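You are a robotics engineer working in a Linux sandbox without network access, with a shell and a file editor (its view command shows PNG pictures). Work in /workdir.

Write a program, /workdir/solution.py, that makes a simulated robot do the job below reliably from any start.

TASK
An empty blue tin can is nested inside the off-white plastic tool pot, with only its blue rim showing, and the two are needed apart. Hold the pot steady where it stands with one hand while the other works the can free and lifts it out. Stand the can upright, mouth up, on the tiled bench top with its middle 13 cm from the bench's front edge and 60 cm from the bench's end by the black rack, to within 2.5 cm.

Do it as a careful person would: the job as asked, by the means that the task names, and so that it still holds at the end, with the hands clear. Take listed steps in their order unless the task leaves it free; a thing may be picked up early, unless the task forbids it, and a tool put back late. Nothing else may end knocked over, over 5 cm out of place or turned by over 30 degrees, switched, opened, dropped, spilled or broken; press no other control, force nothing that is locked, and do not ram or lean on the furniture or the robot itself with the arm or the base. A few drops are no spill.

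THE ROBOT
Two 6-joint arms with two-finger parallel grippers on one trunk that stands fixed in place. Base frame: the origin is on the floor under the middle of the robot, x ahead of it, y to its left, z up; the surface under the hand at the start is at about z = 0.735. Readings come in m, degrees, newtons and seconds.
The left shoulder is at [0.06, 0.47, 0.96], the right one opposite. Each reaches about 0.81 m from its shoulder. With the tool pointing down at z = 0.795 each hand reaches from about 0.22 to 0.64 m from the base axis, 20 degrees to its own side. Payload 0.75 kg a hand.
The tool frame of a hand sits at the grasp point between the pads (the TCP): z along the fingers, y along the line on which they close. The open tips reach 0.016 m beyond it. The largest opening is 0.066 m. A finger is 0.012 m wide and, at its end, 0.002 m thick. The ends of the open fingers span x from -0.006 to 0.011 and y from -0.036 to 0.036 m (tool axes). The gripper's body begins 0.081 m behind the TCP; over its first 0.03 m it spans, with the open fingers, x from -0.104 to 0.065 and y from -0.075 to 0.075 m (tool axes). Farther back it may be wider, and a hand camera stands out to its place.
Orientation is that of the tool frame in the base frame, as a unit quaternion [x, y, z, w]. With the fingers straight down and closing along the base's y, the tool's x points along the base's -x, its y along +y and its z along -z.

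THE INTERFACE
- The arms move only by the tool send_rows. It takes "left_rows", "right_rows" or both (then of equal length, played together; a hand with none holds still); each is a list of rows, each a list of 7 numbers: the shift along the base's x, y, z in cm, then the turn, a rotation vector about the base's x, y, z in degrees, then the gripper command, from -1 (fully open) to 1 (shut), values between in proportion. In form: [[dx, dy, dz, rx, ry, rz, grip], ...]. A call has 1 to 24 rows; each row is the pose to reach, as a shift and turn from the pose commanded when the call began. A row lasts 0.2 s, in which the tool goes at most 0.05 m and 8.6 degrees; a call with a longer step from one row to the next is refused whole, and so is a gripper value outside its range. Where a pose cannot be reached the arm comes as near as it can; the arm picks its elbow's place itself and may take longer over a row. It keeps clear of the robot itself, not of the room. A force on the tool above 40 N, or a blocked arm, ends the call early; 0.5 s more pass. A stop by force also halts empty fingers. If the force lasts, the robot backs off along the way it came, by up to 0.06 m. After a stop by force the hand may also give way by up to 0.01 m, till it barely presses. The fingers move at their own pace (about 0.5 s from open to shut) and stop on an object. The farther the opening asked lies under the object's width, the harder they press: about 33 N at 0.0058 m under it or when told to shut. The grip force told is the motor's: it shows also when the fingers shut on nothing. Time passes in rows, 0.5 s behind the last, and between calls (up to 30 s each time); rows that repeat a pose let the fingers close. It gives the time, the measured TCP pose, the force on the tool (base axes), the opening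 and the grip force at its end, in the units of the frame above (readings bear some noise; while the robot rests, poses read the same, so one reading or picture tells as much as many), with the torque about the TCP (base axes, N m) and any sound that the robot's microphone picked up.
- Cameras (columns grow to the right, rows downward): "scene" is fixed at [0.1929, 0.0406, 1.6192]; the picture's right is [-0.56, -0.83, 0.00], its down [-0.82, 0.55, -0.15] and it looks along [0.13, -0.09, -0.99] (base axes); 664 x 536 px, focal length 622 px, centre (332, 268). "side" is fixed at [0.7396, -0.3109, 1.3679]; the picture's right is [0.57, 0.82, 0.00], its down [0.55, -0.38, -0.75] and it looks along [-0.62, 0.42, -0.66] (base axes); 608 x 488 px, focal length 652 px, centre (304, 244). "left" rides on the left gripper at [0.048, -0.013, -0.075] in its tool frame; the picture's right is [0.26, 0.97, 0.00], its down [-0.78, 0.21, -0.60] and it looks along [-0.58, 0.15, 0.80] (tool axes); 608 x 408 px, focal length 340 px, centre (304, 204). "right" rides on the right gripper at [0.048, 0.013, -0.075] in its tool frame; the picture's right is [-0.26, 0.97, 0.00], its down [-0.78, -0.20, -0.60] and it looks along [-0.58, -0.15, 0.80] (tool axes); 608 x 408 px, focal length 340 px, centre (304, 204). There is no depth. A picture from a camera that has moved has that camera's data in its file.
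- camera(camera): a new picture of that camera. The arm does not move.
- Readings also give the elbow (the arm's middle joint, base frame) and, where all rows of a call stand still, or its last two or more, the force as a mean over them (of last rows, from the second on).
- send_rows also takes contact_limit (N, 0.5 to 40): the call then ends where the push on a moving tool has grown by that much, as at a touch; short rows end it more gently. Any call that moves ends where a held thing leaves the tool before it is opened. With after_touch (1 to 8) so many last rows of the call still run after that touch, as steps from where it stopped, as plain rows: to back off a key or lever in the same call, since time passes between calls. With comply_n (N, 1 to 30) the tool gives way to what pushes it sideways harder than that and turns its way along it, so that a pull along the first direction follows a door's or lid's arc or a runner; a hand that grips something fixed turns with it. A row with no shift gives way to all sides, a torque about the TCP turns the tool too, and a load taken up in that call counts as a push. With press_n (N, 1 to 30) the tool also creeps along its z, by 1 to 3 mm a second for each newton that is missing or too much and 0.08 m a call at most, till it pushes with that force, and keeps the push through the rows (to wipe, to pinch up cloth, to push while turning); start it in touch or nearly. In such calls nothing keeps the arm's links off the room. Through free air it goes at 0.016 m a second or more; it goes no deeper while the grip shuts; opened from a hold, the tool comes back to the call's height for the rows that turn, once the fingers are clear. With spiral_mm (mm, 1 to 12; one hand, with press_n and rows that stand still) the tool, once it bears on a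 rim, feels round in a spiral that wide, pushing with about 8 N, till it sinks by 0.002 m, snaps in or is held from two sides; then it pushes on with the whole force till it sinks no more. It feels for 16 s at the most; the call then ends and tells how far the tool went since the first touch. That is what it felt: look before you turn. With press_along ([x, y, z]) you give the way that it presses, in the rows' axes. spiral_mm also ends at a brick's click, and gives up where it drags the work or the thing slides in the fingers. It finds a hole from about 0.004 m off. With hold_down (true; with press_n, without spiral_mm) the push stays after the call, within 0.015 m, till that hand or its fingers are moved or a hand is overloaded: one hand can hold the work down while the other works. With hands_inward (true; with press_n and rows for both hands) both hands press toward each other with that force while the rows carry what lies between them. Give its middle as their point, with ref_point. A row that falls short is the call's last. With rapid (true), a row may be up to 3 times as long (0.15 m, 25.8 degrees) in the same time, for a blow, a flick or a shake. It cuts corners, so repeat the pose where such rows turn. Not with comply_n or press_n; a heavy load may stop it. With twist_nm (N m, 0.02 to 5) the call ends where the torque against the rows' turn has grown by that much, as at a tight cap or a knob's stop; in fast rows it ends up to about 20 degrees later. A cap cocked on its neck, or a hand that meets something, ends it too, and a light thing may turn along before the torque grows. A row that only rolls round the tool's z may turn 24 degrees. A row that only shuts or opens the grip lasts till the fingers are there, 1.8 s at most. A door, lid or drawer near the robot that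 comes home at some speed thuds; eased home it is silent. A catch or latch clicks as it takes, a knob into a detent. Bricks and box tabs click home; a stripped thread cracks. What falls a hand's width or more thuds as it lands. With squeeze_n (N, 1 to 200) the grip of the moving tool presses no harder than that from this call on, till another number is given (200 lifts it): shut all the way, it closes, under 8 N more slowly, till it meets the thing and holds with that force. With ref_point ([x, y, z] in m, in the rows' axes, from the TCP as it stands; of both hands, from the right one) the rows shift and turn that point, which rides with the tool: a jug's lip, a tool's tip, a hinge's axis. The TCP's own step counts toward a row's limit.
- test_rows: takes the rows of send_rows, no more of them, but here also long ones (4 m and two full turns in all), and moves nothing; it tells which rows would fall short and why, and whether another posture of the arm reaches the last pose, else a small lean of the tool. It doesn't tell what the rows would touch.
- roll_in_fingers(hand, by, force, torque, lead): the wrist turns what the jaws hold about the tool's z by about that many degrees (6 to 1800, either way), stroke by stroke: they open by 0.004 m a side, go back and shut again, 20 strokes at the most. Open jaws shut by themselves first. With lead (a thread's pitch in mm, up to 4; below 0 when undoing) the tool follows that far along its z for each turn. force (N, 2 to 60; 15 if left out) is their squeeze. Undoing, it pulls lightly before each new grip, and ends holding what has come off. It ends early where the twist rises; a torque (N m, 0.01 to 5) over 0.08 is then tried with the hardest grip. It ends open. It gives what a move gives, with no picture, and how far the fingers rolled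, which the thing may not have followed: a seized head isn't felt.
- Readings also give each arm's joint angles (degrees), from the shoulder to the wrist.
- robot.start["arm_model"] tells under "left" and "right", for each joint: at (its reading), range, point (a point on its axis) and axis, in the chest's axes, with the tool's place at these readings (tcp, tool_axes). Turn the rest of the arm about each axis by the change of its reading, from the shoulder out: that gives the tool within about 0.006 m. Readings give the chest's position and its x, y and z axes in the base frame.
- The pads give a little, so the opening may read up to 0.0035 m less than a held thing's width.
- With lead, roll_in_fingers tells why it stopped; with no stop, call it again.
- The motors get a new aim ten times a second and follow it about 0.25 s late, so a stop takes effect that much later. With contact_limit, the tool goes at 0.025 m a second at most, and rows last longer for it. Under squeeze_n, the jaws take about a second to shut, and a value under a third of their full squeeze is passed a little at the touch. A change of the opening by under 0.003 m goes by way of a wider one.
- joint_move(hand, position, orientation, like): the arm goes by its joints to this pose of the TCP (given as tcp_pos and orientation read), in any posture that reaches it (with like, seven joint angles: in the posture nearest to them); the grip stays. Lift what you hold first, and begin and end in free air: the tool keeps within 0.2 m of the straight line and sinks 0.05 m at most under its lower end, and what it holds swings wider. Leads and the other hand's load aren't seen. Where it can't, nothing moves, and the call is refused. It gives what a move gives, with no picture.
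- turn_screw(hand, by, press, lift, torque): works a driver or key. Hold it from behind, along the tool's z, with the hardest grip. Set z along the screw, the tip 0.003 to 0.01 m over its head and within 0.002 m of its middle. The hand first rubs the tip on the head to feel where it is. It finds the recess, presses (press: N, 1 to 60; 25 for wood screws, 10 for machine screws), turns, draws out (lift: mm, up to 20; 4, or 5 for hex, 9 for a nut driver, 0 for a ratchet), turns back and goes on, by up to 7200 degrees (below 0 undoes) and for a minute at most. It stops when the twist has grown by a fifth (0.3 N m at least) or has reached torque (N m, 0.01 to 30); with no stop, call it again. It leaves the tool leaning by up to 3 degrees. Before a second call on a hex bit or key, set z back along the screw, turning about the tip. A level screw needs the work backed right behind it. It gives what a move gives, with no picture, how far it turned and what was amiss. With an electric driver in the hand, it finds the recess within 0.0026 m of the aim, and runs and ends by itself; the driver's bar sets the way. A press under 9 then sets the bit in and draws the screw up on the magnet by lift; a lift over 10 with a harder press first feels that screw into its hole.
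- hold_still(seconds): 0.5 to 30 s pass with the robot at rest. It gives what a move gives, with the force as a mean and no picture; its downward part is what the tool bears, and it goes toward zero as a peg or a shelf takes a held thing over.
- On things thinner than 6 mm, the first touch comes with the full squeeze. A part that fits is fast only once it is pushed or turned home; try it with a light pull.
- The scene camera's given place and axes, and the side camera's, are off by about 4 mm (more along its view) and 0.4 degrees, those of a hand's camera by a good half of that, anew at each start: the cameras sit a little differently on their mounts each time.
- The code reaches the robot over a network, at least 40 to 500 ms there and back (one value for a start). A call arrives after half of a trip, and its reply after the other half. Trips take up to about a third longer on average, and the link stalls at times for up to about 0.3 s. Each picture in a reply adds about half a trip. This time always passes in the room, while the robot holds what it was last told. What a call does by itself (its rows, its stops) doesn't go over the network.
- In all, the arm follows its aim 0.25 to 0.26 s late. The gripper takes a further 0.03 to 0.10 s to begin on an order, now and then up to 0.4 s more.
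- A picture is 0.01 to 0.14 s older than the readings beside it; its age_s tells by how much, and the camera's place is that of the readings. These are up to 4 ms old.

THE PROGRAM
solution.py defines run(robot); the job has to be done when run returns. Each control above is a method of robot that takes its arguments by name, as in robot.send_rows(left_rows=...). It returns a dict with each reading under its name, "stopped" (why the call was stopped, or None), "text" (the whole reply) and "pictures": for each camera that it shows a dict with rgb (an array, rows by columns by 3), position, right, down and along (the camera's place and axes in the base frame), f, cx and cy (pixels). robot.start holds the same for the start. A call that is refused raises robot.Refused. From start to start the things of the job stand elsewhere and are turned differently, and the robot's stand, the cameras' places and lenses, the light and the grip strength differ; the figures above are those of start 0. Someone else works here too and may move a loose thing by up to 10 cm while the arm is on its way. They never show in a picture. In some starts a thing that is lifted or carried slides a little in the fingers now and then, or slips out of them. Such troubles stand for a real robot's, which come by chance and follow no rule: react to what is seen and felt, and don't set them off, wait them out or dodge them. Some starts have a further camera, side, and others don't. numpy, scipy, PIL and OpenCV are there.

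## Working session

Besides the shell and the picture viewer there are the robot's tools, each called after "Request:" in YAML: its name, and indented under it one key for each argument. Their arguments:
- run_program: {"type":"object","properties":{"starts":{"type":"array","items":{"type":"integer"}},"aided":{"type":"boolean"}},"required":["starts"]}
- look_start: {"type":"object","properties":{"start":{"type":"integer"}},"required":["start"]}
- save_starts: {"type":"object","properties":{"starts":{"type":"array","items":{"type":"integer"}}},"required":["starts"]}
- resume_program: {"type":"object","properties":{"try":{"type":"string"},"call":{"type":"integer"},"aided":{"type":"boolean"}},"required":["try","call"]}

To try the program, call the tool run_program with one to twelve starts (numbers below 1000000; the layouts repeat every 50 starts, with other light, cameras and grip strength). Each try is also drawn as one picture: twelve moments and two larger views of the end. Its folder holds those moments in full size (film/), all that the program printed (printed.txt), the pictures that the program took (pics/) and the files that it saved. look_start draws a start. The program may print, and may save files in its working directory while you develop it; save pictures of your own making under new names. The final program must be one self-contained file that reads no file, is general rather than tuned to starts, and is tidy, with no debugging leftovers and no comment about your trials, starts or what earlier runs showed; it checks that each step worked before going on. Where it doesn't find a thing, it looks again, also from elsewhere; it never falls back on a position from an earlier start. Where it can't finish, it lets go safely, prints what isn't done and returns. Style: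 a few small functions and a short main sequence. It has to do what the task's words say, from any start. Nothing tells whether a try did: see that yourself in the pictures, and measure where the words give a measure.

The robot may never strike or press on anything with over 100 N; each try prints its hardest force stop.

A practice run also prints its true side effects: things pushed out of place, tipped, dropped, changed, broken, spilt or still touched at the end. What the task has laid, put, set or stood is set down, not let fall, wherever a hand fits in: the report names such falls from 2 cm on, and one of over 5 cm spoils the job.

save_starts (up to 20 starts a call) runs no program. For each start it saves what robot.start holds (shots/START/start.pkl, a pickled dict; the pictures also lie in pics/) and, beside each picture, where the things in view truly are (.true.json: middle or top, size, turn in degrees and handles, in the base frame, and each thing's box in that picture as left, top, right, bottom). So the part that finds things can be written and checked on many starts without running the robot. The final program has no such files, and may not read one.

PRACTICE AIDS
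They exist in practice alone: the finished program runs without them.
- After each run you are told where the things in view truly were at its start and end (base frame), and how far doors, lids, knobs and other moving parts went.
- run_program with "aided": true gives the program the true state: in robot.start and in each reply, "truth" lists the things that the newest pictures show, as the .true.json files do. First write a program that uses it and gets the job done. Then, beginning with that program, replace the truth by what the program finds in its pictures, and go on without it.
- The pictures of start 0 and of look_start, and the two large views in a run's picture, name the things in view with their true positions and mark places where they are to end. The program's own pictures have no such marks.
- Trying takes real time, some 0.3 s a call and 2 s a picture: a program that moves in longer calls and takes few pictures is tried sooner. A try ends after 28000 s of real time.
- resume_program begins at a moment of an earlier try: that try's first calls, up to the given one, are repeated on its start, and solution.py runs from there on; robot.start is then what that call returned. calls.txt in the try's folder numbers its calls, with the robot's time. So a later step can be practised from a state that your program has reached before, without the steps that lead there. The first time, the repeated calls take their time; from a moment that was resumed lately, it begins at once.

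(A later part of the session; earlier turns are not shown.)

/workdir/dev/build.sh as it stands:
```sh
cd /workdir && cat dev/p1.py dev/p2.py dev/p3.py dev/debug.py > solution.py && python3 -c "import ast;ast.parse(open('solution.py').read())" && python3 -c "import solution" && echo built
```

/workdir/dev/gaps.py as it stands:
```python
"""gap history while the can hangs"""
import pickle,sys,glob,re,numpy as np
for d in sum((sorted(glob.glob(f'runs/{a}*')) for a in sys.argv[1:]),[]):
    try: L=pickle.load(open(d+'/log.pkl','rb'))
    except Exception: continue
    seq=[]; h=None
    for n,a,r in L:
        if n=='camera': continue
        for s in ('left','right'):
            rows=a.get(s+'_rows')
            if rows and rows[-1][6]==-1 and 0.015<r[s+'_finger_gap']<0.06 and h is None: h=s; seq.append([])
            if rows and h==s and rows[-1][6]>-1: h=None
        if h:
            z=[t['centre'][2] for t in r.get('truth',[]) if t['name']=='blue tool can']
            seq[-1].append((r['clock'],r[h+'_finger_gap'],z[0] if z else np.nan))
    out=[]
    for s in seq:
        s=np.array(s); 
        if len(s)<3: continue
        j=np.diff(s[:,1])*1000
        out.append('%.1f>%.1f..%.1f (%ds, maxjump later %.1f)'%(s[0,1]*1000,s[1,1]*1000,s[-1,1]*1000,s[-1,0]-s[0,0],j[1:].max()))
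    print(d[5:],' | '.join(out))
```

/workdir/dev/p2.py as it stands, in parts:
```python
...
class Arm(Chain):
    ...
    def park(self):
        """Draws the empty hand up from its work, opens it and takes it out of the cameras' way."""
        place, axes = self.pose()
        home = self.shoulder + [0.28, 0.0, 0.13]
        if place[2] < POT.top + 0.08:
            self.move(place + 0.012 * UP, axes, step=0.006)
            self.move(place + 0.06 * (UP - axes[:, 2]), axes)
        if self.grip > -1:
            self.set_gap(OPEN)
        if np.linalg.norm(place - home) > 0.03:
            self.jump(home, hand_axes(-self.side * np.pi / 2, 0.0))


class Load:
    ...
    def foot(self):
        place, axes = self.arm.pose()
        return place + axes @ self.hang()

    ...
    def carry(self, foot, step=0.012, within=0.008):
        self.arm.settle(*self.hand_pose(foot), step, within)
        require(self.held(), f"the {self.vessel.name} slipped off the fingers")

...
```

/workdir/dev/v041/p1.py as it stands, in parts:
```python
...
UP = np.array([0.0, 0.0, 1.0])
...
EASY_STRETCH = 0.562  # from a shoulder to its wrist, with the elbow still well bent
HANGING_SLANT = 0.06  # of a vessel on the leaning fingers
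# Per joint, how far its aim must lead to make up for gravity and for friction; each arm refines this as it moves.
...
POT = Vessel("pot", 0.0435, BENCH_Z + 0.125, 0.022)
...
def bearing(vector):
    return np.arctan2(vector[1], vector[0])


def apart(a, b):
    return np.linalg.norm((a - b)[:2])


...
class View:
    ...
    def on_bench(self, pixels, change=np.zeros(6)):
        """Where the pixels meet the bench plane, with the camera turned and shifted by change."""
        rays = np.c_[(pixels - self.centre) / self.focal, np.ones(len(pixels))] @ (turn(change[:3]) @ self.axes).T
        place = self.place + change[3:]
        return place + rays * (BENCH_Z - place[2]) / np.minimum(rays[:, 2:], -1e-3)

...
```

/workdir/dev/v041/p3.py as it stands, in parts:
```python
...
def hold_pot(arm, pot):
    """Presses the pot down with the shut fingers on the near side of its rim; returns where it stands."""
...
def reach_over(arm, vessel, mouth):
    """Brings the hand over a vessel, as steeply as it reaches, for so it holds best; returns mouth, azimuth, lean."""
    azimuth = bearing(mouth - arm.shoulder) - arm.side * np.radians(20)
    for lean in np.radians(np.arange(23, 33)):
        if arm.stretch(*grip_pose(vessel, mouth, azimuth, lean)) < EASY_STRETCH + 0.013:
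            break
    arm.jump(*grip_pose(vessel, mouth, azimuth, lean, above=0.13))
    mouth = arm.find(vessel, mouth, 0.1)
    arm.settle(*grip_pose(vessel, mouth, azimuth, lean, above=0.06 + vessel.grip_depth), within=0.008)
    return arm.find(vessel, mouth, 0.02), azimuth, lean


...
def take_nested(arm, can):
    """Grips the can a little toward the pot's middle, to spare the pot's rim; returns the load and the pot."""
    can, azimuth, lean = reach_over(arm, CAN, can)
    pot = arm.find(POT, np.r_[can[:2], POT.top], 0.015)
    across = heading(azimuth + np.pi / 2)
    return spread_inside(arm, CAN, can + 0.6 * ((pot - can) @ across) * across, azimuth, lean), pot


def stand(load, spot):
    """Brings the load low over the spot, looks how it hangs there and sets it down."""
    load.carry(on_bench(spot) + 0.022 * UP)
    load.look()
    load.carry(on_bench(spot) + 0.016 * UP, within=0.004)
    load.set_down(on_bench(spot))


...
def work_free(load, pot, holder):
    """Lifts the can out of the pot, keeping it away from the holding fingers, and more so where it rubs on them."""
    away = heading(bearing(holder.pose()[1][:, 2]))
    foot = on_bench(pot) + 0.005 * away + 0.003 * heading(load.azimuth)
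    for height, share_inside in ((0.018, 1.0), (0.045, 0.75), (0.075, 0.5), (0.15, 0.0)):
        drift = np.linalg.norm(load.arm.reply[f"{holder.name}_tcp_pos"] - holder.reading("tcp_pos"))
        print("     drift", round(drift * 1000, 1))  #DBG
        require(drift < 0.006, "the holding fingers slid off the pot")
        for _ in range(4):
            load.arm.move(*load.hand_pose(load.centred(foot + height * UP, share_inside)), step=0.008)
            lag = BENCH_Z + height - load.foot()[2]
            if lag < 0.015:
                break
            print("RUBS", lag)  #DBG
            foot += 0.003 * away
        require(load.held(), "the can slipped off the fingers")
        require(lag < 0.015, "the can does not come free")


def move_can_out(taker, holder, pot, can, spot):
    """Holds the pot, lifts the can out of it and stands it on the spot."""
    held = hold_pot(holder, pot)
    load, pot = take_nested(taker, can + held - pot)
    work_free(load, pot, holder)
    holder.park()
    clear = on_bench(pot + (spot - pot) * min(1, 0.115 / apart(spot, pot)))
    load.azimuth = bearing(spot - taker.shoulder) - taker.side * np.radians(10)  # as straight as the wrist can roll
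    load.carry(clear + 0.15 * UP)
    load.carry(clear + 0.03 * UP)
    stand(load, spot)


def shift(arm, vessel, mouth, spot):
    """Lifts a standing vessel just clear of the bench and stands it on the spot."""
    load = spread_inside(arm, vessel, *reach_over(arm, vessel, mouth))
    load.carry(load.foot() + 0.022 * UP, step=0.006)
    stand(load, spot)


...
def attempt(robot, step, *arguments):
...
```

```bash
cd /workdir; cp dev/v041/p2.py dev/p2.py; grep -v "mouth\| look " runs/042_start435/trace.txt | awk '/L jump.*lean 3/{f=1} f' | head -100 | cut -c1-205
```

```text
 32 t56 L jump [0.5583 0.0347 0.9694] err [-0.6  3.3  9.6] q [ 37.2  47.8   0.   36.4  13.8  66.6 152.6] lean 32
 33 t56 L find can [0.57   0.017  0.8459] score 0.92 moved [1.8 0.9 0.6]
 34 t61 L move [0.5675 0.0216 0.907 ] err [ 0.3 -0.4 -5.8] [0.1 0.3 0. ] F [-23.7  19.4  -2.5] gap 0.066 | pot [0.56, 0.023, 0.798] y-47.0 t0; can [0.563, 0.02, 0.794] y-47.0 t0;
 35 t61 L find can [0.5697 0.0163 0.8472] score 0.97 moved [-0.4 -0.7  1.3]
 36 t61 L find pot [0.5665 0.0202 0.8601] score 0.85 moved [-3.2  3.9  0.1]
 37 t65 L set_gap 0.005 at [0.5684 0.0183 0.9002] F [ 7.7 -4.8  4.8] gap 0.0056 | pot [0.56, 0.023, 0.798] y-47.0 t0; can [0.563, 0.02, 0.794] y-47.0 t0;
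 38 t67 L move [0.5709 0.0128 0.8722] err [0.6 0.6 3.6] [-0.2 -0.3  0.1] F [-2.   2.7  4.1] gap 0.0056 | pot [0.56, 0.024, 0.798] y-47.0 t0; can [0.563, 0.02, 0.794] y-47.0 t0;
 39 t69 L move [0.5746 0.0059 0.8412] err [-0.3 -0.6 -2.9] [ 0.4  0.2 -0.1] F [-19.4  16.1   1.9] gap 0.0054 | pot [0.56, 0.024, 0.798] y-47.0 t0; can [0.563, 0.02, 0.794] y-47.0 t0;
 40 t75 L set_gap 0.066 at [0.5769 0.0063 0.8482] F [4.2 0.7 6.4] gap 0.0318 | pot [0.562, 0.021, 0.798] y-49.0 t0; can [0.566, 0.015, 0.794] y-50.0 t0;
     held [ 1.2 -4.7  0.9]
     drift 1.9
 42 t79 L move [0.575  0.0173 0.8641] err [ -4.7  -1.3 -15.2] [ 0.5  1.4 -0. ] F [ 28.3 -25.3  -4.8] gap 0.0332 | pot [0.561, 0.022, 0.798] y-49.0 t1; can [0.56, 0.023, 0.795] y-49.0 t0;
RUBS 0.016320682923632313
STOP stopped in row 6 (left hand): the force on the tool passed its limit at 40 N (the readings [ 37.7  60.1   0.   36.2  13.8  57.3 151. ] 0.0334
 44 t82 L move [0.5773 0.0194 0.8652] err [-3.5 -1.1 -6.9] [0.3 0.9 0. ] F [ 20.5 -14.3  -6.2] gap 0.0496 | pot [0.563, 0.022, 0.798] y-49.0 t0; can [0.568, 0.018, 0.794] y-48.0 t0;
RUBS 0.020863715190241883
 45 t84 L move [0.5758 0.0285 0.8792] err [3.5 3.1 1.8] [-0.  -0.4  0.5] F [ 27.7 -21.8  -1. ] gap 0.066 | pot [0.569, 0.025, 0.798] y-48.0 t0; can [0.572, 0.021, 0.794] y-45.0 t0;
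Setback: the can slipped off the fingers
 46 t85 L set_gap 0.01 at [0.5791 0.0318 0.8813] F [10.6 -8.5 -5.2] gap 0.0096 | pot [0.569, 0.025, 0.798] y-48.0 t0; can [0.572, 0.021, 0.794] y-45.0 t0;
 47 t87 L move [0.5791 0.0318 0.8933] err [ 0.5 -0.8  2.2] [-0.3 -0.4 -0.3] F [12.2 -9.2 -5.1] gap 0.0096 | pot [0.569, 0.025, 0.798] y-48.0 t0; can [0.572, 0.021, 0.794] y-45.0 t0;
 48 t90 L move [0.5635 0.0596 0.9921] err [-1.4 -0.5  0.4] [-0.4  0.2 -0.3] F [ 2.3 -2.5 -7.3] gap 0.0096 | pot [0.569, 0.025, 0.798] y-48.0 t0; can [0.572, 0.021, 0.794] y-45.0 t0;
 49 t92 L set_gap 0.066 at [0.562  0.0596 0.9898] F [ 9.5 -6.2  3.3] gap 0.066 | pot [0.569, 0.025, 0.798] y-48.0 t0; can [0.572, 0.021, 0.794] y-45.0 t0;
 50 t94 L jump [0.34   0.47   1.0899] err [ 1.9 -1.6  2.9] q [  0.2 -14.7   0.   99.5   0.3  94.6  90.1] lean 0
 51 t96 R move [ 0.5188 -0.0062  0.8829] err [ 4.9  0.2 21.5] [ 1.1 -2.  -0.5] F [ 1.7  2.  -8.9] gap 0.0 | pot [0.569, 0.025, 0.798] y-48.0 t0; can [0.572, 0.021, 0.794] y-45.0 t0;
 52 t98 R move [ 0.4706 -0.0334  0.9541] err [ 5.3  5.7 12.9] [ 1.1 -1.  -0. ] F [ 9.9 14.2 -6.3] gap 0.0 | pot [0.569, 0.025, 0.798] y-48.0 t0; can [0.572, 0.021, 0.794] y-45.0 t0;
 53 t100 R set_gap 0.066 at [ 0.4758 -0.0277  0.967 ] F [-1.2 -0.6  0.3] gap 0.066 | pot [0.569, 0.025, 0.798] y-48.0 t0; can [0.572, 0.021, 0.794] y-45.0 t0;
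 54 t103 R jump [ 0.34   -0.47    1.0899] err [-0.4  0.5 -2.3] q [  0.2 -14.9   0.  100.6   0.   94.3  89.7] lean 0
 57 t108 R jump [ 0.5032 -0.0158  0.9804] err [ 0.3 -4.1 10.4] q [ 52.1  27.    0.   88.2 -87.8  21.6 -81.5] lean 65
 58 t108 R find pot [0.5749 0.0222 0.8587] score 0.99 moved [-0.  -1.4 -1.3]
 59 t112 R move [ 0.5294 -0.0028  0.9141] err [ -4.8  -1.2 -10.1] [-0.3  1.3  0.2] F [-12.1 -11.3   5.8] gap 0.066 | pot [0.569, 0.025, 0.798] y-48.0 t0; can [0.572, 0.021, 0.794] y-45.0 t0;
 60 t114 R move [ 0.5294 -0.0028  0.9141] err [ 0.1 -0.1 -2.2] [ 0.2  0.3 -0.5] F [-6.5 -6.2 -1.3] gap 0.066 | pot [0.569, 0.025, 0.798] y-48.0 t0; can [0.572, 0.021, 0.794] y-45.0 t0;
 61 t114 R find pot [0.5743 0.0212 0.8596] score 0.97 moved [-0.6 -1.   0.8]
 62 t117 R move [ 0.5289 -0.0038  0.892 ] err [-2.5 -5.1 -9.1] [-0.6  0.7 -0.1] F [-0.6 -1.5  5.2] gap 0.066 | pot [0.569, 0.025, 0.798] y-48.0 t0; can [0.572, 0.021, 0.794] y-45.0 t0;
 63 t118 R move [ 0.5289 -0.0038  0.892 ] err [ 0.4 -1.6 -1.6] [-0.3  0.  -0.2] F [-5.3 -8.  -1.3] gap 0.066 | pot [0.569, 0.025, 0.798] y-48.0 t0; can [0.572, 0.021, 0.794] y-45.0 t0;
 64 t118 R find pot [0.5739 0.0209 0.8597] score 0.97 moved [-0.4 -0.2  0.1]
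 65 t121 R set_gap 0.0 at [ 0.529  -0.0058  0.8914] F [-6.6 -6.  -0.6] gap 0.0 | pot [0.569, 0.025, 0.798] y-48.0 t0; can [0.572, 0.021, 0.794] y-45.0 t0;
 66 t122 R move [ 0.5285 -0.004   0.8781] err [0.2 0.7 2.5] [ 0.1 -0.1  0.1] F [-5.2 -6.8  5.9] gap 0.0 | pot [0.569, 0.025, 0.798] y-48.0 t0; can [0.572, 0.021, 0.794] y-45.0 t0;
 67 t124 R move [ 0.5285 -0.004   0.8701] err [0.2 1.1 1.7] [ 0.3 -0.3  0.1] F [-5.2 -6.7  9.4] gap 0.0 | pot [0.569, 0.025, 0.798] y-48.0 t0; can [0.573, 0.021, 0.794] y-45.0 t0;
 68 t126 R move [ 0.5285 -0.004   0.8661] err [0.3 1.4 5.7] [ 0.  -0.7  0.2] F [-1.9 -3.8  7.6] gap 0.0 | pot [0.569, 0.025, 0.798] y-48.0 t0; can [0.572, 0.021, 0.794] y-45.0 t0;
 69 t128 R move [ 0.5285 -0.004   0.8621] err [0.7 2.2 9.5] [ 0.6 -0.6  0.2] F [-1.3 -1.3 10.8] gap 0.0 | pot [0.569, 0.025, 0.798] y-48.0 t0; can [0.573, 0.021, 0.794] y-45.0 t0;
 70 t128 R find pot [0.5751 0.0203 0.8598] score 0.80 moved [ 1.2 -0.6  0.1]
PRESS -2.0
 71 t132 R move [ 0.5305 -0.0026  0.8835] err [  0.3  -1.6 -11.2] [-0.6  0.4 -0.1] F [ 3.1  3.3 -8.9] gap 0.0 | pot [0.569, 0.025, 0.798] y-48.0 t0; can [0.573, 0.021, 0.794] y-45.0 t0;
 72 t133 R move [ 0.5287 -0.0036  0.8795] err [-0.8  0.9 -2.8] [-0.2  0.4  0.1] F [11.  11.8 -9.9] gap 0.0 | pot [0.569, 0.025, 0.798] y-48.0 t0; can [0.573, 0.021, 0.794] y-45.0 t0;
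 73 t135 R move [ 0.5287 -0.0036  0.8715] err [1.1 0.2 4.5] [ 0.3 -0.1 -0.1] F [-1.  -0.9  5.1] gap 0.0 | pot [0.569, 0.025, 0.798] y-48.0 t0; can [0.573, 0.021, 0.794] y-45.0 t0;
 74 t137 R move [ 0.5287 -0.0036  0.8675] err [0.6 0.4 4.7] [-0.1 -0.4  0.2] F [-2.  -2.4  4.4] gap 0.0 | pot [0.569, 0.025, 0.798] y-48.0 t0; can [0.573, 0.021, 0.794] y-45.0 t0;
 75 t138 R move [ 0.5287 -0.0036  0.8635] err [0.4 1.4 8.2] [ 0.3 -0.6  0.4] F [0.9 0.9 6.9] gap 0.0 | pot [0.569, 0.025, 0.798] y-48.0 t0; can [0.573, 0.021, 0.794] y-45.0 t0;
 76 t140 R move [ 0.5287 -0.0036  0.8595] err [ 0.9  2.7 12.2] [ 0.5 -1.1  0.4] F [-8.9 -9.5  8.5] gap 0.0 | pot [0.569, 0.025, 0.798] y-48.0 t0; can [0.573, 0.021, 0.794] y-45.0 t0;
 77 t140 R find pot [0.5761 0.0243 0.8648] score 0.80 moved [1. 4. 5.]
PRESS -3.0
 78 t144 R move [0.5304 0.0031 0.8905] err [-1.3  0.4 -1.7] [0.  0.3 0.1] F [10.4 13.2 -9.9] gap 0.0 | pot [0.569, 0.025, 0.798] y-48.0 t0; can [0.573, 0.021, 0.794] y-45.0 t0;
 79 t145 R move [0.5278 0.0017 0.8865] err [-0.2  0.   1.4] [-0.1 -0.   0.2] F [14.8 14.5 -9.5] gap 0.0 | pot [0.569, 0.025, 0.798] y-48.0 t0; can [0.573, 0.021, 0.794] y-45.0 t0;
 80 t147 R move [0.5278 0.0017 0.8785] err [0.9 1.2 8.2] [-0.1 -0.7  0.3] F [-10.6 -12.6   5.6] gap 0.0 | pot [0.569, 0.025, 0.798] y-48.0 t0; can [0.573, 0.021, 0.794] y-45.0 t0;
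 81 t149 R move [0.5278 0.0017 0.8745] err [1.3 1.1 7.8] [ 0.2 -0.9  0. ] F [1.8 0.8 4.6] gap 0.0 | pot [0.569, 0.025, 0.798] y-48.0 t0; can [0.573, 0.021, 0.794] y-45.0 t0;
 82 t151 R move [0.5278 0.0017 0.8705] err [0.9 0.7 8.1] [ 0.5 -0.7 -0.1] F [3.1 1.9 5.1] gap 0.0 | pot [0.569, 0.025, 0.798] y-48.0 t0; can [0.573, 0.021, 0.794] y-45.0 t0;
 83 t153 R move [0.5278 0.0017 0.8665] err [ 1.4  1.3 11.9] [ 0.5 -0.7 -0. ] F [-11.4 -12.6   8. ] gap 0.0 | pot [0.569, 0.025, 0.798] y-48.0 t0; can [0.573, 0.021, 0.794] y-45.0 t0;
 84 t156 R move [0.5278 0.0017 0.8625] err [ 0.9  3.4 15.7] [ 0.6 -1.4  0.3] F [-2.2 -2.  10.1] gap 0.0 | pot [0.569, 0.025, 0.798] y-48.0 t0; can [0.573, 0.021, 0.794] y-45.0 t0;
 85 t156 R find pot [0.5761 0.0237 0.8642] score 0.80 moved [ 0.  -0.7 -0.6]
PRESS -3.5
 86 t159 R move [0.5287 0.0048 0.8893] err [ 1.6 -1.   0.3] [ 0.1 -0.  -0.4] F [ 1.5  4.4 -7.4] gap 0.0 | pot [0.569, 0.025, 0.798] y-48.0 t0; can [0.573, 0.021, 0.794] y-45.0 t0;
 87 t160 R move [0.5257 0.0031 0.8853] err [1.3 0.5 3.2] [ 0.1 -0.2  0.1] F [13.5 15.2 -9.1] gap 0.0 | pot [0.569, 0.025, 0.798] y-48.0 t0; can [0.573, 0.021, 0.794] y-45.0 t0;
 88 t162 R move [0.5257 0.0031 0.8853] err [-0.1  0.1  1.8] [ 0.  -0.3  0. ] F [3.1 2.3 2.1] gap 0.0 | pot [0.569, 0.025, 0.798] y-48.0 t0; can [0.573, 0.021, 0.794] y-45.0 t0;
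 89 t164 R move [0.5257 0.0031 0.8773] err [-0.5 -0.   3.6] [ 0.3 -0.6  0. ] F [ -9.  -10.6   6.7] gap 0.0 | pot [0.569, 0.025, 0.798] y-48.0 t0; can [0.573, 0.021, 0.794] y-45.0 t0;
 90 t165 R move [0.5257 0.0031 0.8733] err [ 0.2 -0.6  4. ] [ 0.1 -0.1 -0. ] F [-11.7 -10.6   6.7] gap 0.0 | pot [0.569, 0.025, 0.798] y-48.0 t0; can [0.573, 0.021, 0.794] y-45.0 t0;
 91 t167 R move [0.5257 0.0031 0.8693] err [1.  0.4 7.6] [ 0.4 -0.9  0.1] F [ -9.5 -11.7   8.3] gap 0.0 | pot [0.569, 0.025, 0.798] y-48.0 t0; can [0.573, 0.021, 0.794] y-45.0 t0;
 92 t169 R move [0.5257 0.0031 0.8653] err [ 0.9  1.2 11.6] [ 0.1 -1.1 -0. ] F [-11.4 -15.6  10.2] gap 0.0 | pot [0.569, 0.025, 0.798] y-48.0 t0; can [0.573, 0.021, 0.794] y-46.0 t0;
 93 t169 R find pot [0.5762 0.0242 0.8642] score 0.82 moved [ 0.1  0.6 -0. ]
PRESS 0.0
 94 t173 L jump [0.5696 0.0388 0.9732] err [-0.7  3.4  9.4] q [ 36.3  50.3   0.   31.   13.4  69.1 153.6] lean 32
 95 t173 L find can [0.5801 0.019  0.8454] score 0.90 moved [ 0.2 -1.4 -3.7]
 96 t178 L move [0.5775 0.0236 0.9065] err [1.5 0.8 2.8] [-0.  -0.1  0.2] F [-20.2  17.3  -0.9] gap 0.066 | pot [0.569, 0.026, 0.798] y-49.0 t0; can [0.573, 0.022, 0.794] y-46.0 t0;
 97 t178 L find can [0.5793 0.0182 0.8461] score 0.97 moved [-0.8 -0.8  0.7]
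 98 t178 L find pot [0.5768 0.0225 0.8601] score 0.91 moved [-2.5  4.3  0.1]
 99 t182 L set_gap 0.005 at [0.5802 0.0226 0.9094] F [-25.5  19.5  -1.7] gap 0.0056 | pot [0.569, 0.026, 0.798] y-49.0 t0; can [0.573, 0.022, 0.794] y-46.0 t0;
100 t184 L move [0.581  0.0149 0.8712] err [0.8 0.9 0. ] [0.3 0.2 0.5] F [-23.4  18.    0.4] gap 0.0056 | pot [0.57, 0.026, 0.798] y-49.0 t0; can [0.573, 0.022, 0.794] y-46.0 t0;
101 t186 L move [0.5848 0.0082 0.8402] err [1.2 0.1 4.6] [-0.5 -0.9  0.4] F [-16.5  14.5   5. ] gap 0.0056 | pot [0.57, 0.026, 0.798] y-49.0 t0; can [0.573, 0.022, 0.794] y-46.0 t0;
102 t193 L set_gap 0.066 at [0.5886 0.0108 0.8472] F [ 4.7 -2.7  5.1] gap 0.03 | pot [0.571, 0.024, 0.798] y-51.0 t0; can [0.576, 0.02, 0.794] y-50.0 t0;
     held [ 0.7 -4.5  1.6]
     drift 1.4
104 t197 L move [0.5866 0.0195 0.864 ] err [ -8.3  -2.3 -10.7] [ 0.9  1.1 -0.8] F [ 23.1 -22.2  -7.1] gap 0.0336 | pot [0.571, 0.026, 0.798] y-48.0 t0; can [0.571, 0.027, 0.796] y-50.0 t2;
     drift 1.7
105 t199 L move [0.5852 0.0224 0.894 ] err [-1.1  2.5 -8.2] [0.2 1.3 0.3] F [  0.3  -4.2 -10.5] gap 0.0338 | pot [0.571, 0.027, 0.798] y-47.0 t0; can [0.577, 0.033, 0.828] y-49.0 t4;
     drift 1.7
STOP stopped in row 5 (left hand): the force on the tool passed its limit at 40 N (the readings [ 35.9  58.6   0.   32.7  16.4  61.5 149.7] 0.034
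STOP stopped in row 6 (left hand): the force on the tool passed its limit at 40 N (the readings [ 36.1  57.    0.   33.9  16.3  61.  149.4] 0.0342
108 t204 L move [0.5839 0.0249 0.9242] err [ -1.5   3.  -15.8] [0.7 1.6 0.5] F [ 12.8 -10.   -7.7] gap 0.0344 | pot [0.571, 0.027, 0.798] y-47.0 t0; can [0.577, 0.033, 0.85] y-49.0 t7;
RUBS 0.01627656378994191
109 t206 L move [0.5862 0.027  0.9246] err [ -2.9   0.6 -12.8] [0.7 1.5 0.2] F [ 12.8 -11.6  -8. ] gap 0.0346 | pot [0.572, 0.027, 0.798] y-47.0 t0; can [0.578, 0.033, 0.854] y-49.0 t7;
     drift 1.6
STOP stopped in row 3 (left hand): the force on the tool passed its limit at 40 N (the readings [ 35.6  56.2   0.   34.6  17.   61.  148.8] 0.0344
111 t210 L move [0.5818 0.0356 0.9993] err [ -1.8   4.5 -12.6] [ 1.3  1.  -0. ] F [ 8.9 -7.  -8. ] gap 0.0352 | pot [0.573, 0.027, 0.798] y-47.0 t0; can [0.578, 0.042, 0.929] y-49.0 t11;
112 t212 R move [0.5265 0.0045 0.8892] err [ 3.2  1.7 14.4] [ 0.8 -1.2 -0.4] F [ 0.7  3.  -9.1] gap 0.0 | pot [0.573, 0.027, 0.798] y-47.0 t0; can [0.578, 0.042, 0.93] y-49.0 t12;
113 t215 R move [ 0.4784 -0.0217  0.9616] err [2.2 2.4 9.8] [ 0.6 -0.9 -0.3] F [12.  13.6 -6.9] gap 0.0 | pot [0.573, 0.027, 0.798] y-47.0 t0; can [0.578, 0.042, 0.932] y-49.0 t12;
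114 t216 R set_gap 0.066 at [ 0.4804 -0.0195  0.9712] F [-0.2 -1.5 -1. ] gap 0.066 | pot [0.573, 0.027, 0.798] y-47.0 t0; can [0.578, 0.042, 0.933] y-49.0 t12;
115 t220 R jump [ 0.34   -0.47    1.0899] err [ 0.   0.7 -2.1] q [  0.3 -14.7   0.  100.4  -0.2  94.4  89.8] lean 0
116 t223 L move [0.4746 0.0707 1.0004] err [ -2.7  -3.9 -10.1] [ 0.1  1.1 -0.4] F [ 17.3 -14.6  -3.6] gap 0.0362 | pot [0.545, 0.037, 0.798] y-48.0 t0; can [0.469, 0.067, 0.931] y-46.0 t11;
STOP stopped in row 12 (left hand): the force on the tool passed its limit at 40 N (the reading [ 40.6  25.8   0.   81.7  17.1  37.  149.8] 0.0372
117 t226 L move [0.4743 0.0712 0.8812] err [ 11.2 -16.3  84.1] [-4.9 -5.4 -0.8] F [-4.3  2.4  0.5] gap 0.0372 | pot [0.569, 0.021, 0.798] y-48.0 t0; can [0.488, 0.054, 0.908] y-47.0 t14;
Setback: the left arm was stopped: stopped in row 12 (left hand): the force on the tool passed its limit at 40 N (the readings are from after the stop); the commanded pose is now the measured one
118 t228 L move [0.4965 0.0449 0.9663] err [-1.1  0.9  3.6] [0.3 0.2 0.1] F [-15.8  13.9   5.3] gap 0.0376 | pot [0.571, 0.019, 0.798] y-47.0 t0; can [0.494, 0.051, 0.911] y-56.0 t6;
```

View /workdir/runs/042_start435/film.png

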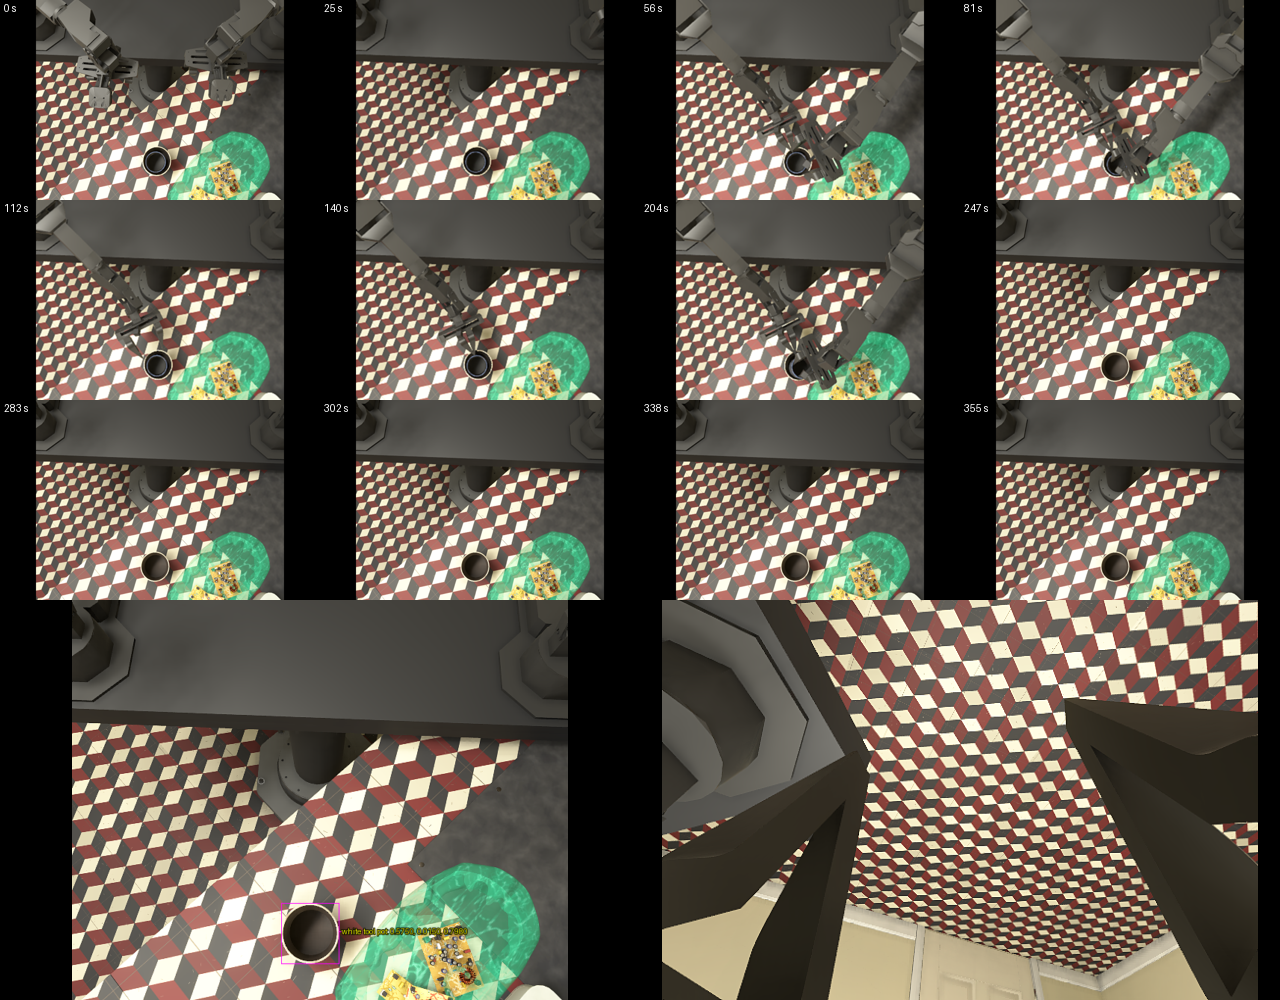

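```bash
cd /workdir; awk '/^117 /{f=1} f' runs/042_start435/trace.txt | head -24 | cut -c1-205; echo; for d in runs/03[678]_* runs/041_*; do grep -A1 "drift" $d/trace.txt | grep move | tail -1 | sed -E 's/.*move \[([^]]*)\] err \[([^]]*)\].*can (\[[^]]*\]).*t([0-9]+);/\2 | \3 t\4/' | tr '\n' ' '; echo $d; done | awk '{print}' | sort -k7 | head -50
```

```text
117 t226 L move [0.4743 0.0712 0.8812] err [ 11.2 -16.3  84.1] [-4.9 -5.4 -0.8] F [-4.3  2.4  0.5] gap 0.0372 | pot [0.569, 0.021, 0.798] y-48.0 t0; can [0.488, 0.054, 0.908] y-47.0 t14;
Setback: the left arm was stopped: stopped in row 12 (left hand): the force on the tool passed its limit at 40 N (the readings are from after the stop); the commanded pose is now the measured one
118 t228 L move [0.4965 0.0449 0.9663] err [-1.1  0.9  3.6] [0.3 0.2 0.1] F [-15.8  13.9   5.3] gap 0.0376 | pot [0.571, 0.019, 0.798] y-47.0 t0; can [0.494, 0.051, 0.911] y-56.0 t6;
119 t230 L move [0.4965 0.0449 0.9623] err [ 1.1 -0.2  8.1] [-0.6  0.2  0.4] F [-9.1  5.5 12.6] gap 0.0376 | pot [0.571, 0.019, 0.798] y-47.0 t0; can [0.496, 0.049, 0.912] y-56.0 t7;
120 t232 L move [0.4965 0.0449 0.9583] err [ 2.2 -2.6 11.7] [-0.9 -0.6  0.1] F [ 1.7  1.2 16.9] gap 0.0376 | pot [0.572, 0.018, 0.798] y-47.0 t0; can [0.497, 0.047, 0.912] y-56.0 t8;
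121 t235 L move [0.4965 0.0449 0.9543] err [ 2.4 -3.1 15.5] [-1.  -1.   0.1] F [-6.1  6.9 13. ] gap 0.0376 | pot [0.573, 0.017, 0.798] y-47.0 t0; can [0.498, 0.046, 0.911] y-56.0 t8;
122 t237 L move [0.4965 0.0449 0.9503] err [ 2.6 -3.9 19.3] [-1.4 -1.3  0.1] F [-8.7  7.6 14.6] gap 0.0376 | pot [0.573, 0.017, 0.798] y-47.0 t0; can [0.499, 0.045, 0.911] y-56.0 t8;
123 t239 L set_gap 0.01 at [0.4953 0.0424 0.9469] F [ 2.4 -2.6  9. ] gap 0.0092 | pot [0.573, 0.017, 0.798] y-47.0 t0; can [0.495, 0.054, 0.906] y-68.0 t15;
124 t245 L set_gap 0.066 at [0.4967 0.0429 0.948 ] F [ 6.7 -5.9  3.6] gap 0.0124 | pot [0.574, 0.015, 0.798] y-47.0 t0; can [0.497, 0.052, 0.907] y-70.0 t16;
125 t247 L jump [0.34   0.47   1.0899] err [ 2.1 -1.6  0.7] q [  0.2 -14.6   0.   99.8   0.2  94.5  90.3] lean 0
     mouth 0.0435 [0.5807 0.0136 0.86  ] score 0.94
     mouth 0.031 None score 0.33
     mouth 0.031 None score 0.29
129 t250 R jump [ 0.4127 -0.0246  1.065 ] err [-2.3 -5.6  8.3] q [ 46.7  19.7   0.   67.3  15.2  61.7 151.2] lean 34
130 t250 R look True q 0.99 23341 twist [-1.1  1.  -1.3] shift [ 7.1 -3.6  0.5]
131 t254 R jump [ 0.34   -0.47    1.0899] err [2.7 1.8 2.6] q [  0.1 -14.9   0.   99.7   0.4  94.2  90. ] lean 0
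     mouth 0.031 None score 0.30
132 t256 R jump [ 0.5539 -0.1662  1.065 ] err [-3.7 -4.4  8.1] q [ 26.8  22.8   0.   62.6  15.1  63.6 151.6] lean 34
133 t256 R look True q 0.99 26743 twist [-0.6  1.4 -1.3] shift [ 2.9 -5.9  2. ]
134 t259 R jump [ 0.34   -0.47    1.0899] err [2.9 1.3 3. ] q [  0.  -14.7   0.   99.4   0.4  94.5  89.9] lean 0
     mouth 0.031 None score 0.31
135 t262 R jump [0.342  0.0462 1.065 ] err [-1.  -5.   8.9] q [ 56.6  24.8   0.   59.2  14.9  64.6 152.4] lean 34
136 t262 R look True q 1.00 20030 twist [-1.4  0.6 -1.2] shift [ 5.8 -4.5  0.6]
137 t265 R jump [ 0.34   -0.47    1.0899] err [2.2 1.7 2.7] q [  0.2 -14.9   0.   99.7   0.2  94.4  90.1] lean 0

 0.4 -0.8 -1.7 | [0.615, -0.141, 0.938] t6 runs/037_start494
-0.1  1.4 -2.4 | [0.566, -0.051, 0.938] t9 runs/036_start379
-0.8 -0.6 -4.5 | [0.576, -0.159, 0.939] t6 runs/037_start482
-0.9  1.  -1.5 | [0.415, -0.053, 0.939] t7 runs/037_start369
 0.5 -1.5  0.8 | [0.541, -0.077, 0.941] t10 runs/036_start341
-0.4  0.4 -1.3 | [0.606, -0.131, 0.941] t7 runs/037_start303
0.8 0.3 0.1 | [0.525, -0.028, 0.942] t12 runs/036_start318
 0.9 -0.1 -0.5 | [0.524, -0.026, 0.942] t13 runs/037_start318
0.5 1.1 0.7 | [0.473, -0.08, 0.942] t2 runs/041_start213
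-0.9 -0.1  0.9 | [0.569, -0.157, 0.942] t2 runs/041_start456
-1.5  1.4 -1.1 | [0.478, -0.065, 0.942] t3 runs/038_start355
-0.3 -0.2  0.6 | [0.569, -0.157, 0.942] t4 runs/037_start456
 1.5 -2.   2.  | [0.579, -0.173, 0.942] t5 runs/041_start459
-0.2 -1.   0.1 | [0.604, -0.131, 0.942] t7 runs/036_start303
-0.3 -1.7  0.3 | [0.586, -0.168, 0.942] t7 runs/037_start459
-0.4  1.1  1.8 | [0.417, -0.052, 0.942] t7 runs/038_start369
-0.6  0.4  1.9 | [0.442, -0.038, 0.943] t1 runs/038_start301
-0.9  0.9  1.  | [0.476, -0.066, 0.943] t1 runs/038_start331
0.1 0.1 2.1 | [0.485, -0.014, 0.943] t12 runs/038_start338
-0.5 -1.5  0.3 | [0.481, -0.068, 0.943] t2 runs/036_start331
-1.8  0.3  0.4 | [0.478, -0.067, 0.943] t4 runs/041_start331
-1.3  0.8  1.6 | [0.476, -0.066, 0.943] t5 runs/036_start355
0.8 2.2 2.4 | [0.584, -0.155, 0.943] t5 runs/037_start495
 1.2 -0.6  2.3 | [0.578, -0.162, 0.943] t5 runs/041_start482
-0.2  0.   2.9 | [0.608, -0.128, 0.944] t10 runs/041_start303
 2.2 -0.3  4.  | [0.605, -0.134, 0.944] t11 runs/036_start328
 2.5 -4.9  5.  | [0.62, -0.145, 0.944] t11 runs/041_start494
 2.2 -0.4  2.  | [0.474, -0.08, 0.944] t2 runs/036_start213
 1.4 -1.6  1.6 | [0.579, -0.171, 0.944] t5 runs/037_start477
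-0.5 -0.3  0.7 | [0.417, -0.055, 0.944] t8 runs/036_start369
0.1 1.1 2.8 | [0.573, -0.159, 0.944] t8 runs/041_start460
-0.6  0.1  1.2 | [0.553, 0.033, 0.945] t12 runs/036_start335
 1.2 -1.9  3.5 | [0.445, -0.04, 0.945] t3 runs/036_start301
 2.6 -1.8  3.4 | [0.58, -0.169, 0.945] t6 runs/041_start477
 1.3 -2.2  2.  | [0.581, -0.169, 0.945] t8 runs/041_start610
-0.5 -0.1  3.3 | [0.557, 0.037, 0.946] t12 runs/038_start335
0.6 0.7 6.7 | [0.487, -0.015, 0.946] t13 runs/036_start338
-0.8  1.   2.1 | [0.315, -0.085, 0.946] t4 runs/037_start496
 0.5 -1.7  5.5 | [0.583, -0.16, 0.947] t6 runs/041_start495
0.2 0.5 3.4 | [0.574, -0.159, 0.947] t8 runs/037_start460
0.4 1.9 6.1 | [0.568, -0.051, 0.947] t9 runs/038_start379
 0.6 -0.3  0.5 | [0.602, -0.133, 0.94] t12 runs/038_start328
-0.1 -0.9 -0.7 | [0.485, -0.015, 0.94] t13 runs/037_start338
0.1 1.  4.9 | [0.558, 0.04, 0.95] t8 runs/041_start335
```

```bash
cd /workdir; for d in $(ls -d runs/0[234]*_start* | awk -F_start '($2%50==35||$2%50==29||$2%50==3||$2%50==44||$2%50==18||$2%50==28){print}'); do [ -f $d/trace.txt ] || continue; s=${d##*start}; echo -n "L$((s%50)) "; echo -n "$(grep -E 'jump.*lean (2[4-9]|3[0-9]|4[0-9])$' $d/trace.txt | sed -E 's/.* ([LR]) jump.*q \[ *([^]]*)\] lean ([0-9]+)/\1 \2 \3/' | awk '{printf "%s%s/e%d ",$1,$9,$5}') stops $(grep -c STOP $d/trace.txt) rubs $(grep -c RUBS $d/trace.txt) "; echo $d; done | sort -s -k1,1 > /tmp/l.txt; python3 dev/gaps.py 020 021 026 028 034 036 037 038 041 042 > /tmp/g.txt 2>/dev/null; while read l; do k=${l##*runs/}; echo "${l%runs/*} $(grep "^$k " /tmp/g.txt | sed -E 's/ \([^)]*\)//g')"; done < /tmp/l.txt | grep _start; grep -n "grip_depth\|CAN = " dev/v028/p1.py dev/v021/p1.py
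```

```text
L18 R32/e56  stops 0 rubs 0  020_start218 33.8>39.8..40.1
L18 R32/e54  stops 0 rubs 0  034_start318 33.8>39.1..39.7
L18 R29/e51  stops 0 rubs 0  036_start318 26.4>31.0..32.5
L18 R29/e50  stops 0 rubs 0  037_start318 24.9>27.7..31.0
L18 R29/e50  stops 0 rubs 0  042_start318 26.4>29.1..30.6
L28 R32/e57  stops 0 rubs 1  034_start328 28.8>39.2..40.0
L28 R26/e49  stops 0 rubs 0  036_start328 27.4>28.1..31.7
L28 R25/e49  stops 0 rubs 0  038_start328 29.2>29.9..32.0
L28 R26/e49  stops 0 rubs 0  042_start328 29.9>31.0..33.5
L29 R32/e45  stops 0 rubs 0  026_start129 30.4>39.8..39.8
L29 R32/e42  stops 0 rubs 0  028_start379 36.9>39.6..39.8
L29 R32/e43  stops 0 rubs 0  034_start379 35.9>37.9..38.8
L29 R32/e44  stops 0 rubs 0  036_start379 35.2>39.8..39.9
L29 R32/e43  stops 0 rubs 0  038_start379 33.2>39.9..40.3
L29 R32/e42  stops 0 rubs 1  042_start29 31.4>39.9..40.3
L29 R32/e43  stops 0 rubs 0  042_start379 36.4>39.8..39.9
L29 R32/e45  stops 0 rubs 1  042_start479 36.7>39.8..40.0
L3 R32/e56  stops 0 rubs 0  020_start203 34.3>39.4..39.9
L3 R32/e53 R32/e55  stops 0 rubs 0  034_start303 40.5>40.5..40.5 | 37.7>39.5..39.8
L3 R29/e49 R31/e51 R32/e47  stops 0 rubs 0  036_start303 32.3>37.0..37.2 | 33.0>40.0..40.5 | 34.5>35.0..35.2
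L3 R29/e49 R31/e51  stops 0 rubs 0  037_start303 32.3>36.2..36.7 | 32.5>39.8..40.0
L3 R30/e51 R31/e51 R32/e45  stops 0 rubs 0  041_start303 33.5>37.5..38.0 | 35.0>39.5..40.0 | 35.5>55.5..60.2
L3 R29/e49 R29/e50 R32/e51  stops 2 rubs 0  042_start303 38.7>39.3..39.5 | 28.0>29.3..32.8 | 34.5>34.5..34.5
L35 L32/e35  stops 0 rubs 0  026_start335 34.1>36.9..40.3
L35 L32/e35  stops 0 rubs 1  034_start335 31.5>32.8..36.7
L35 L32/e37  stops 0 rubs 0  036_start335 33.0>35.1..39.8
L35 L32/e37  stops 0 rubs 1  038_start335 33.0>34.8..42.6
L35 L32/e36  stops 0 rubs 1  041_start335 33.3>35.1..56.2
L35 L32/e33  stops 3 rubs 1  042_start135 30.8>36.0..39.6
L35 L32/e37  stops 1 rubs 1  042_start335 32.8>38.5..39.0
L35 L32/e46  stops 2 rubs 3  042_start35 33.5>39.5..39.8
L35 L32/e36 L32/e31 R34/e67 R34/e62 R34/e59 R34/e67 R34/e62 R34/e59 R34/e66 R34/e62 R34/e59 R34/e67 R34/e63 R34/e59 R34/e67 R34/e63 R34/e59 R34/e66 R34/e62 R34/e59  stops 5 rubs 3  042_start435 31.8>33.2..66.0 | 30.0>33.6..37.6
L35 L32/e43  stops 2 rubs 1  042_start485 32.6>36.2..39.6
L44 R32/e48 R32/e49 R32/e42  stops 0 rubs 0  026_start344 33.4>37.0..39.4 | 36.2>39.6..40.3 | 38.6>48.2..48.7
L44 R32/e48 R30/e50 R32/e48  stops 0 rubs 0  037_start494 33.8>34.0..34.7 | 37.2>39.8..40.0 | 34.7>36.0..36.2
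L44 R32/e48 R29/e49 R32/e49  stops 0 rubs 0  041_start494 32.4>33.6..34.0 | 32.5>36.6..37.9 | 34.7>34.8..34.8
L44 R32/e48 R31/e50 R32/e47  stops 0 rubs 0  042_start494 33.4>39.4..39.6 | 36.2>40.0..40.5 | 35.7>56.5..56.9
dev/v028/p1.py:33:Vessel = namedtuple("Vessel", "name radius top grip_depth")
dev/v028/p1.py:35:CAN = Vessel("can", 0.031, BENCH_Z + 0.11, 0.003)
dev/v021/p1.py:23:Vessel = namedtuple("Vessel", "name mouth top grip_depth")
dev/v021/p1.py:25:CAN = Vessel("can", 0.031, BENCH_Z + 0.11, 0.003)
```

```bash
cd /workdir; python3 - <<'E'
p='dev/p1.py'; s=open(p).read()
s=s.replace("HANGING_SLANT = 0.06","CARRY_HEIGHT = 0.16  # of the can's foot over the bench while it passes the pot\nHANGING_SLANT = 0.06")
open(p,'w').write(s)
p='dev/p2.py'; s=open(p).read()
s=s.replace("        if place[2] < POT.top + 0.08:\n","        if place[2] < POT.top + 0.08 or self.grip > -1:\n")
open(p,'w').write(s)
p='dev/p3.py'; s=open(p).read()
s=s.replace("np.arange(23, 33)","np.arange(23, 38)")
s=s.replace("(0.075, 0.5), (0.15, 0.0))","(0.075, 0.5), (CARRY_HEIGHT, 0.0))")
old=s[s.index("def move_can_out("):s.index("def shift(")]
new='''def carry_past(load, pot, spot):
    """Carries the can clear of the pot and lowers it; if it is held up, it rises again and goes on to the spot."""
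    arm = load.arm
    load.azimuth = bearing(spot - arm.shoulder) - arm.side * np.radians(10)  # as straight as the wrist can roll
    clear = pot + (spot - pot) * min(1, 0.115 / apart(spot, pot))
    for way in ([clear], [None, spot]):
        pass


def move_can_out(taker, holder, pot, can, spot):
    """Holds the pot, lifts the can out of it and stands it on the spot."""
    held = hold_pot(holder, pot)
    load, pot = take_nested(taker, can + held - pot)
    work_free(load, pot, holder)
    holder.park()
    load.azimuth = bearing(spot - taker.shoulder) - taker.side * np.radians(10)  # as straight as the wrist can roll
    clear = pot + (spot - pot) * min(1, 0.115 / apart(spot, pot))
    if not attempt(taker.robot, carry_over, load, clear):
        carry_over(load, load.foot(), spot)  # it may have caught on the pot: up again, and farther
    stand(load, spot)


'''
new='''def carry_over(load, *places):
    """Carries the load high over these places and lowers it at the last."""
    for place in places:
        load.carry(on_bench(place) + CARRY_HEIGHT * UP)
    load.carry(on_bench(places[-1]) + 0.03 * UP)


'''+new[new.index("def move_can_out("):]
s=s.replace(old,new)
open(p,'w').write(s)
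E
sh dev/build.sh; awk 'length>120' dev/p?.py; diff dev/v041/p3.py dev/p3.py; diff dev/v041/p2.py dev/p2.py
```

```text
built
    l=re.sub(r'\s+',' ',l.strip()).replace('[ ','[').replace(' ]',']').replace('0.0 t','0 t').replace('.0 t',' t').replace(', ',' ')
103c103
<     for lean in np.radians(np.arange(23, 33)):
---
>     for lean in np.radians(np.arange(23, 38)):
153c153
<     for height, share_inside in ((0.018, 1.0), (0.045, 0.75), (0.075, 0.5), (0.15, 0.0)):
---
>     for height, share_inside in ((0.018, 1.0), (0.045, 0.75), (0.075, 0.5), (CARRY_HEIGHT, 0.0)):
167a168,174
> def carry_over(load, *places):
>     """Carries the load high over these places and lowers it at the last."""
>     for place in places:
>         load.carry(on_bench(place) + CARRY_HEIGHT * UP)
>     load.carry(on_bench(places[-1]) + 0.03 * UP)
> 
> 
174d180
<     clear = on_bench(pot + (spot - pot) * min(1, 0.115 / apart(spot, pot)))
176,177c182,184
<     load.carry(clear + 0.15 * UP)
<     load.carry(clear + 0.03 * UP)
---
>     clear = pot + (spot - pot) * min(1, 0.115 / apart(spot, pot))
>     if not attempt(taker.robot, carry_over, load, clear):
>         carry_over(load, load.foot(), spot)  # it may have caught on the pot: up again, and farther
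211c211
<         if place[2] < POT.top + 0.08:
---
>         if place[2] < POT.top + 0.08 or self.grip > -1:
```

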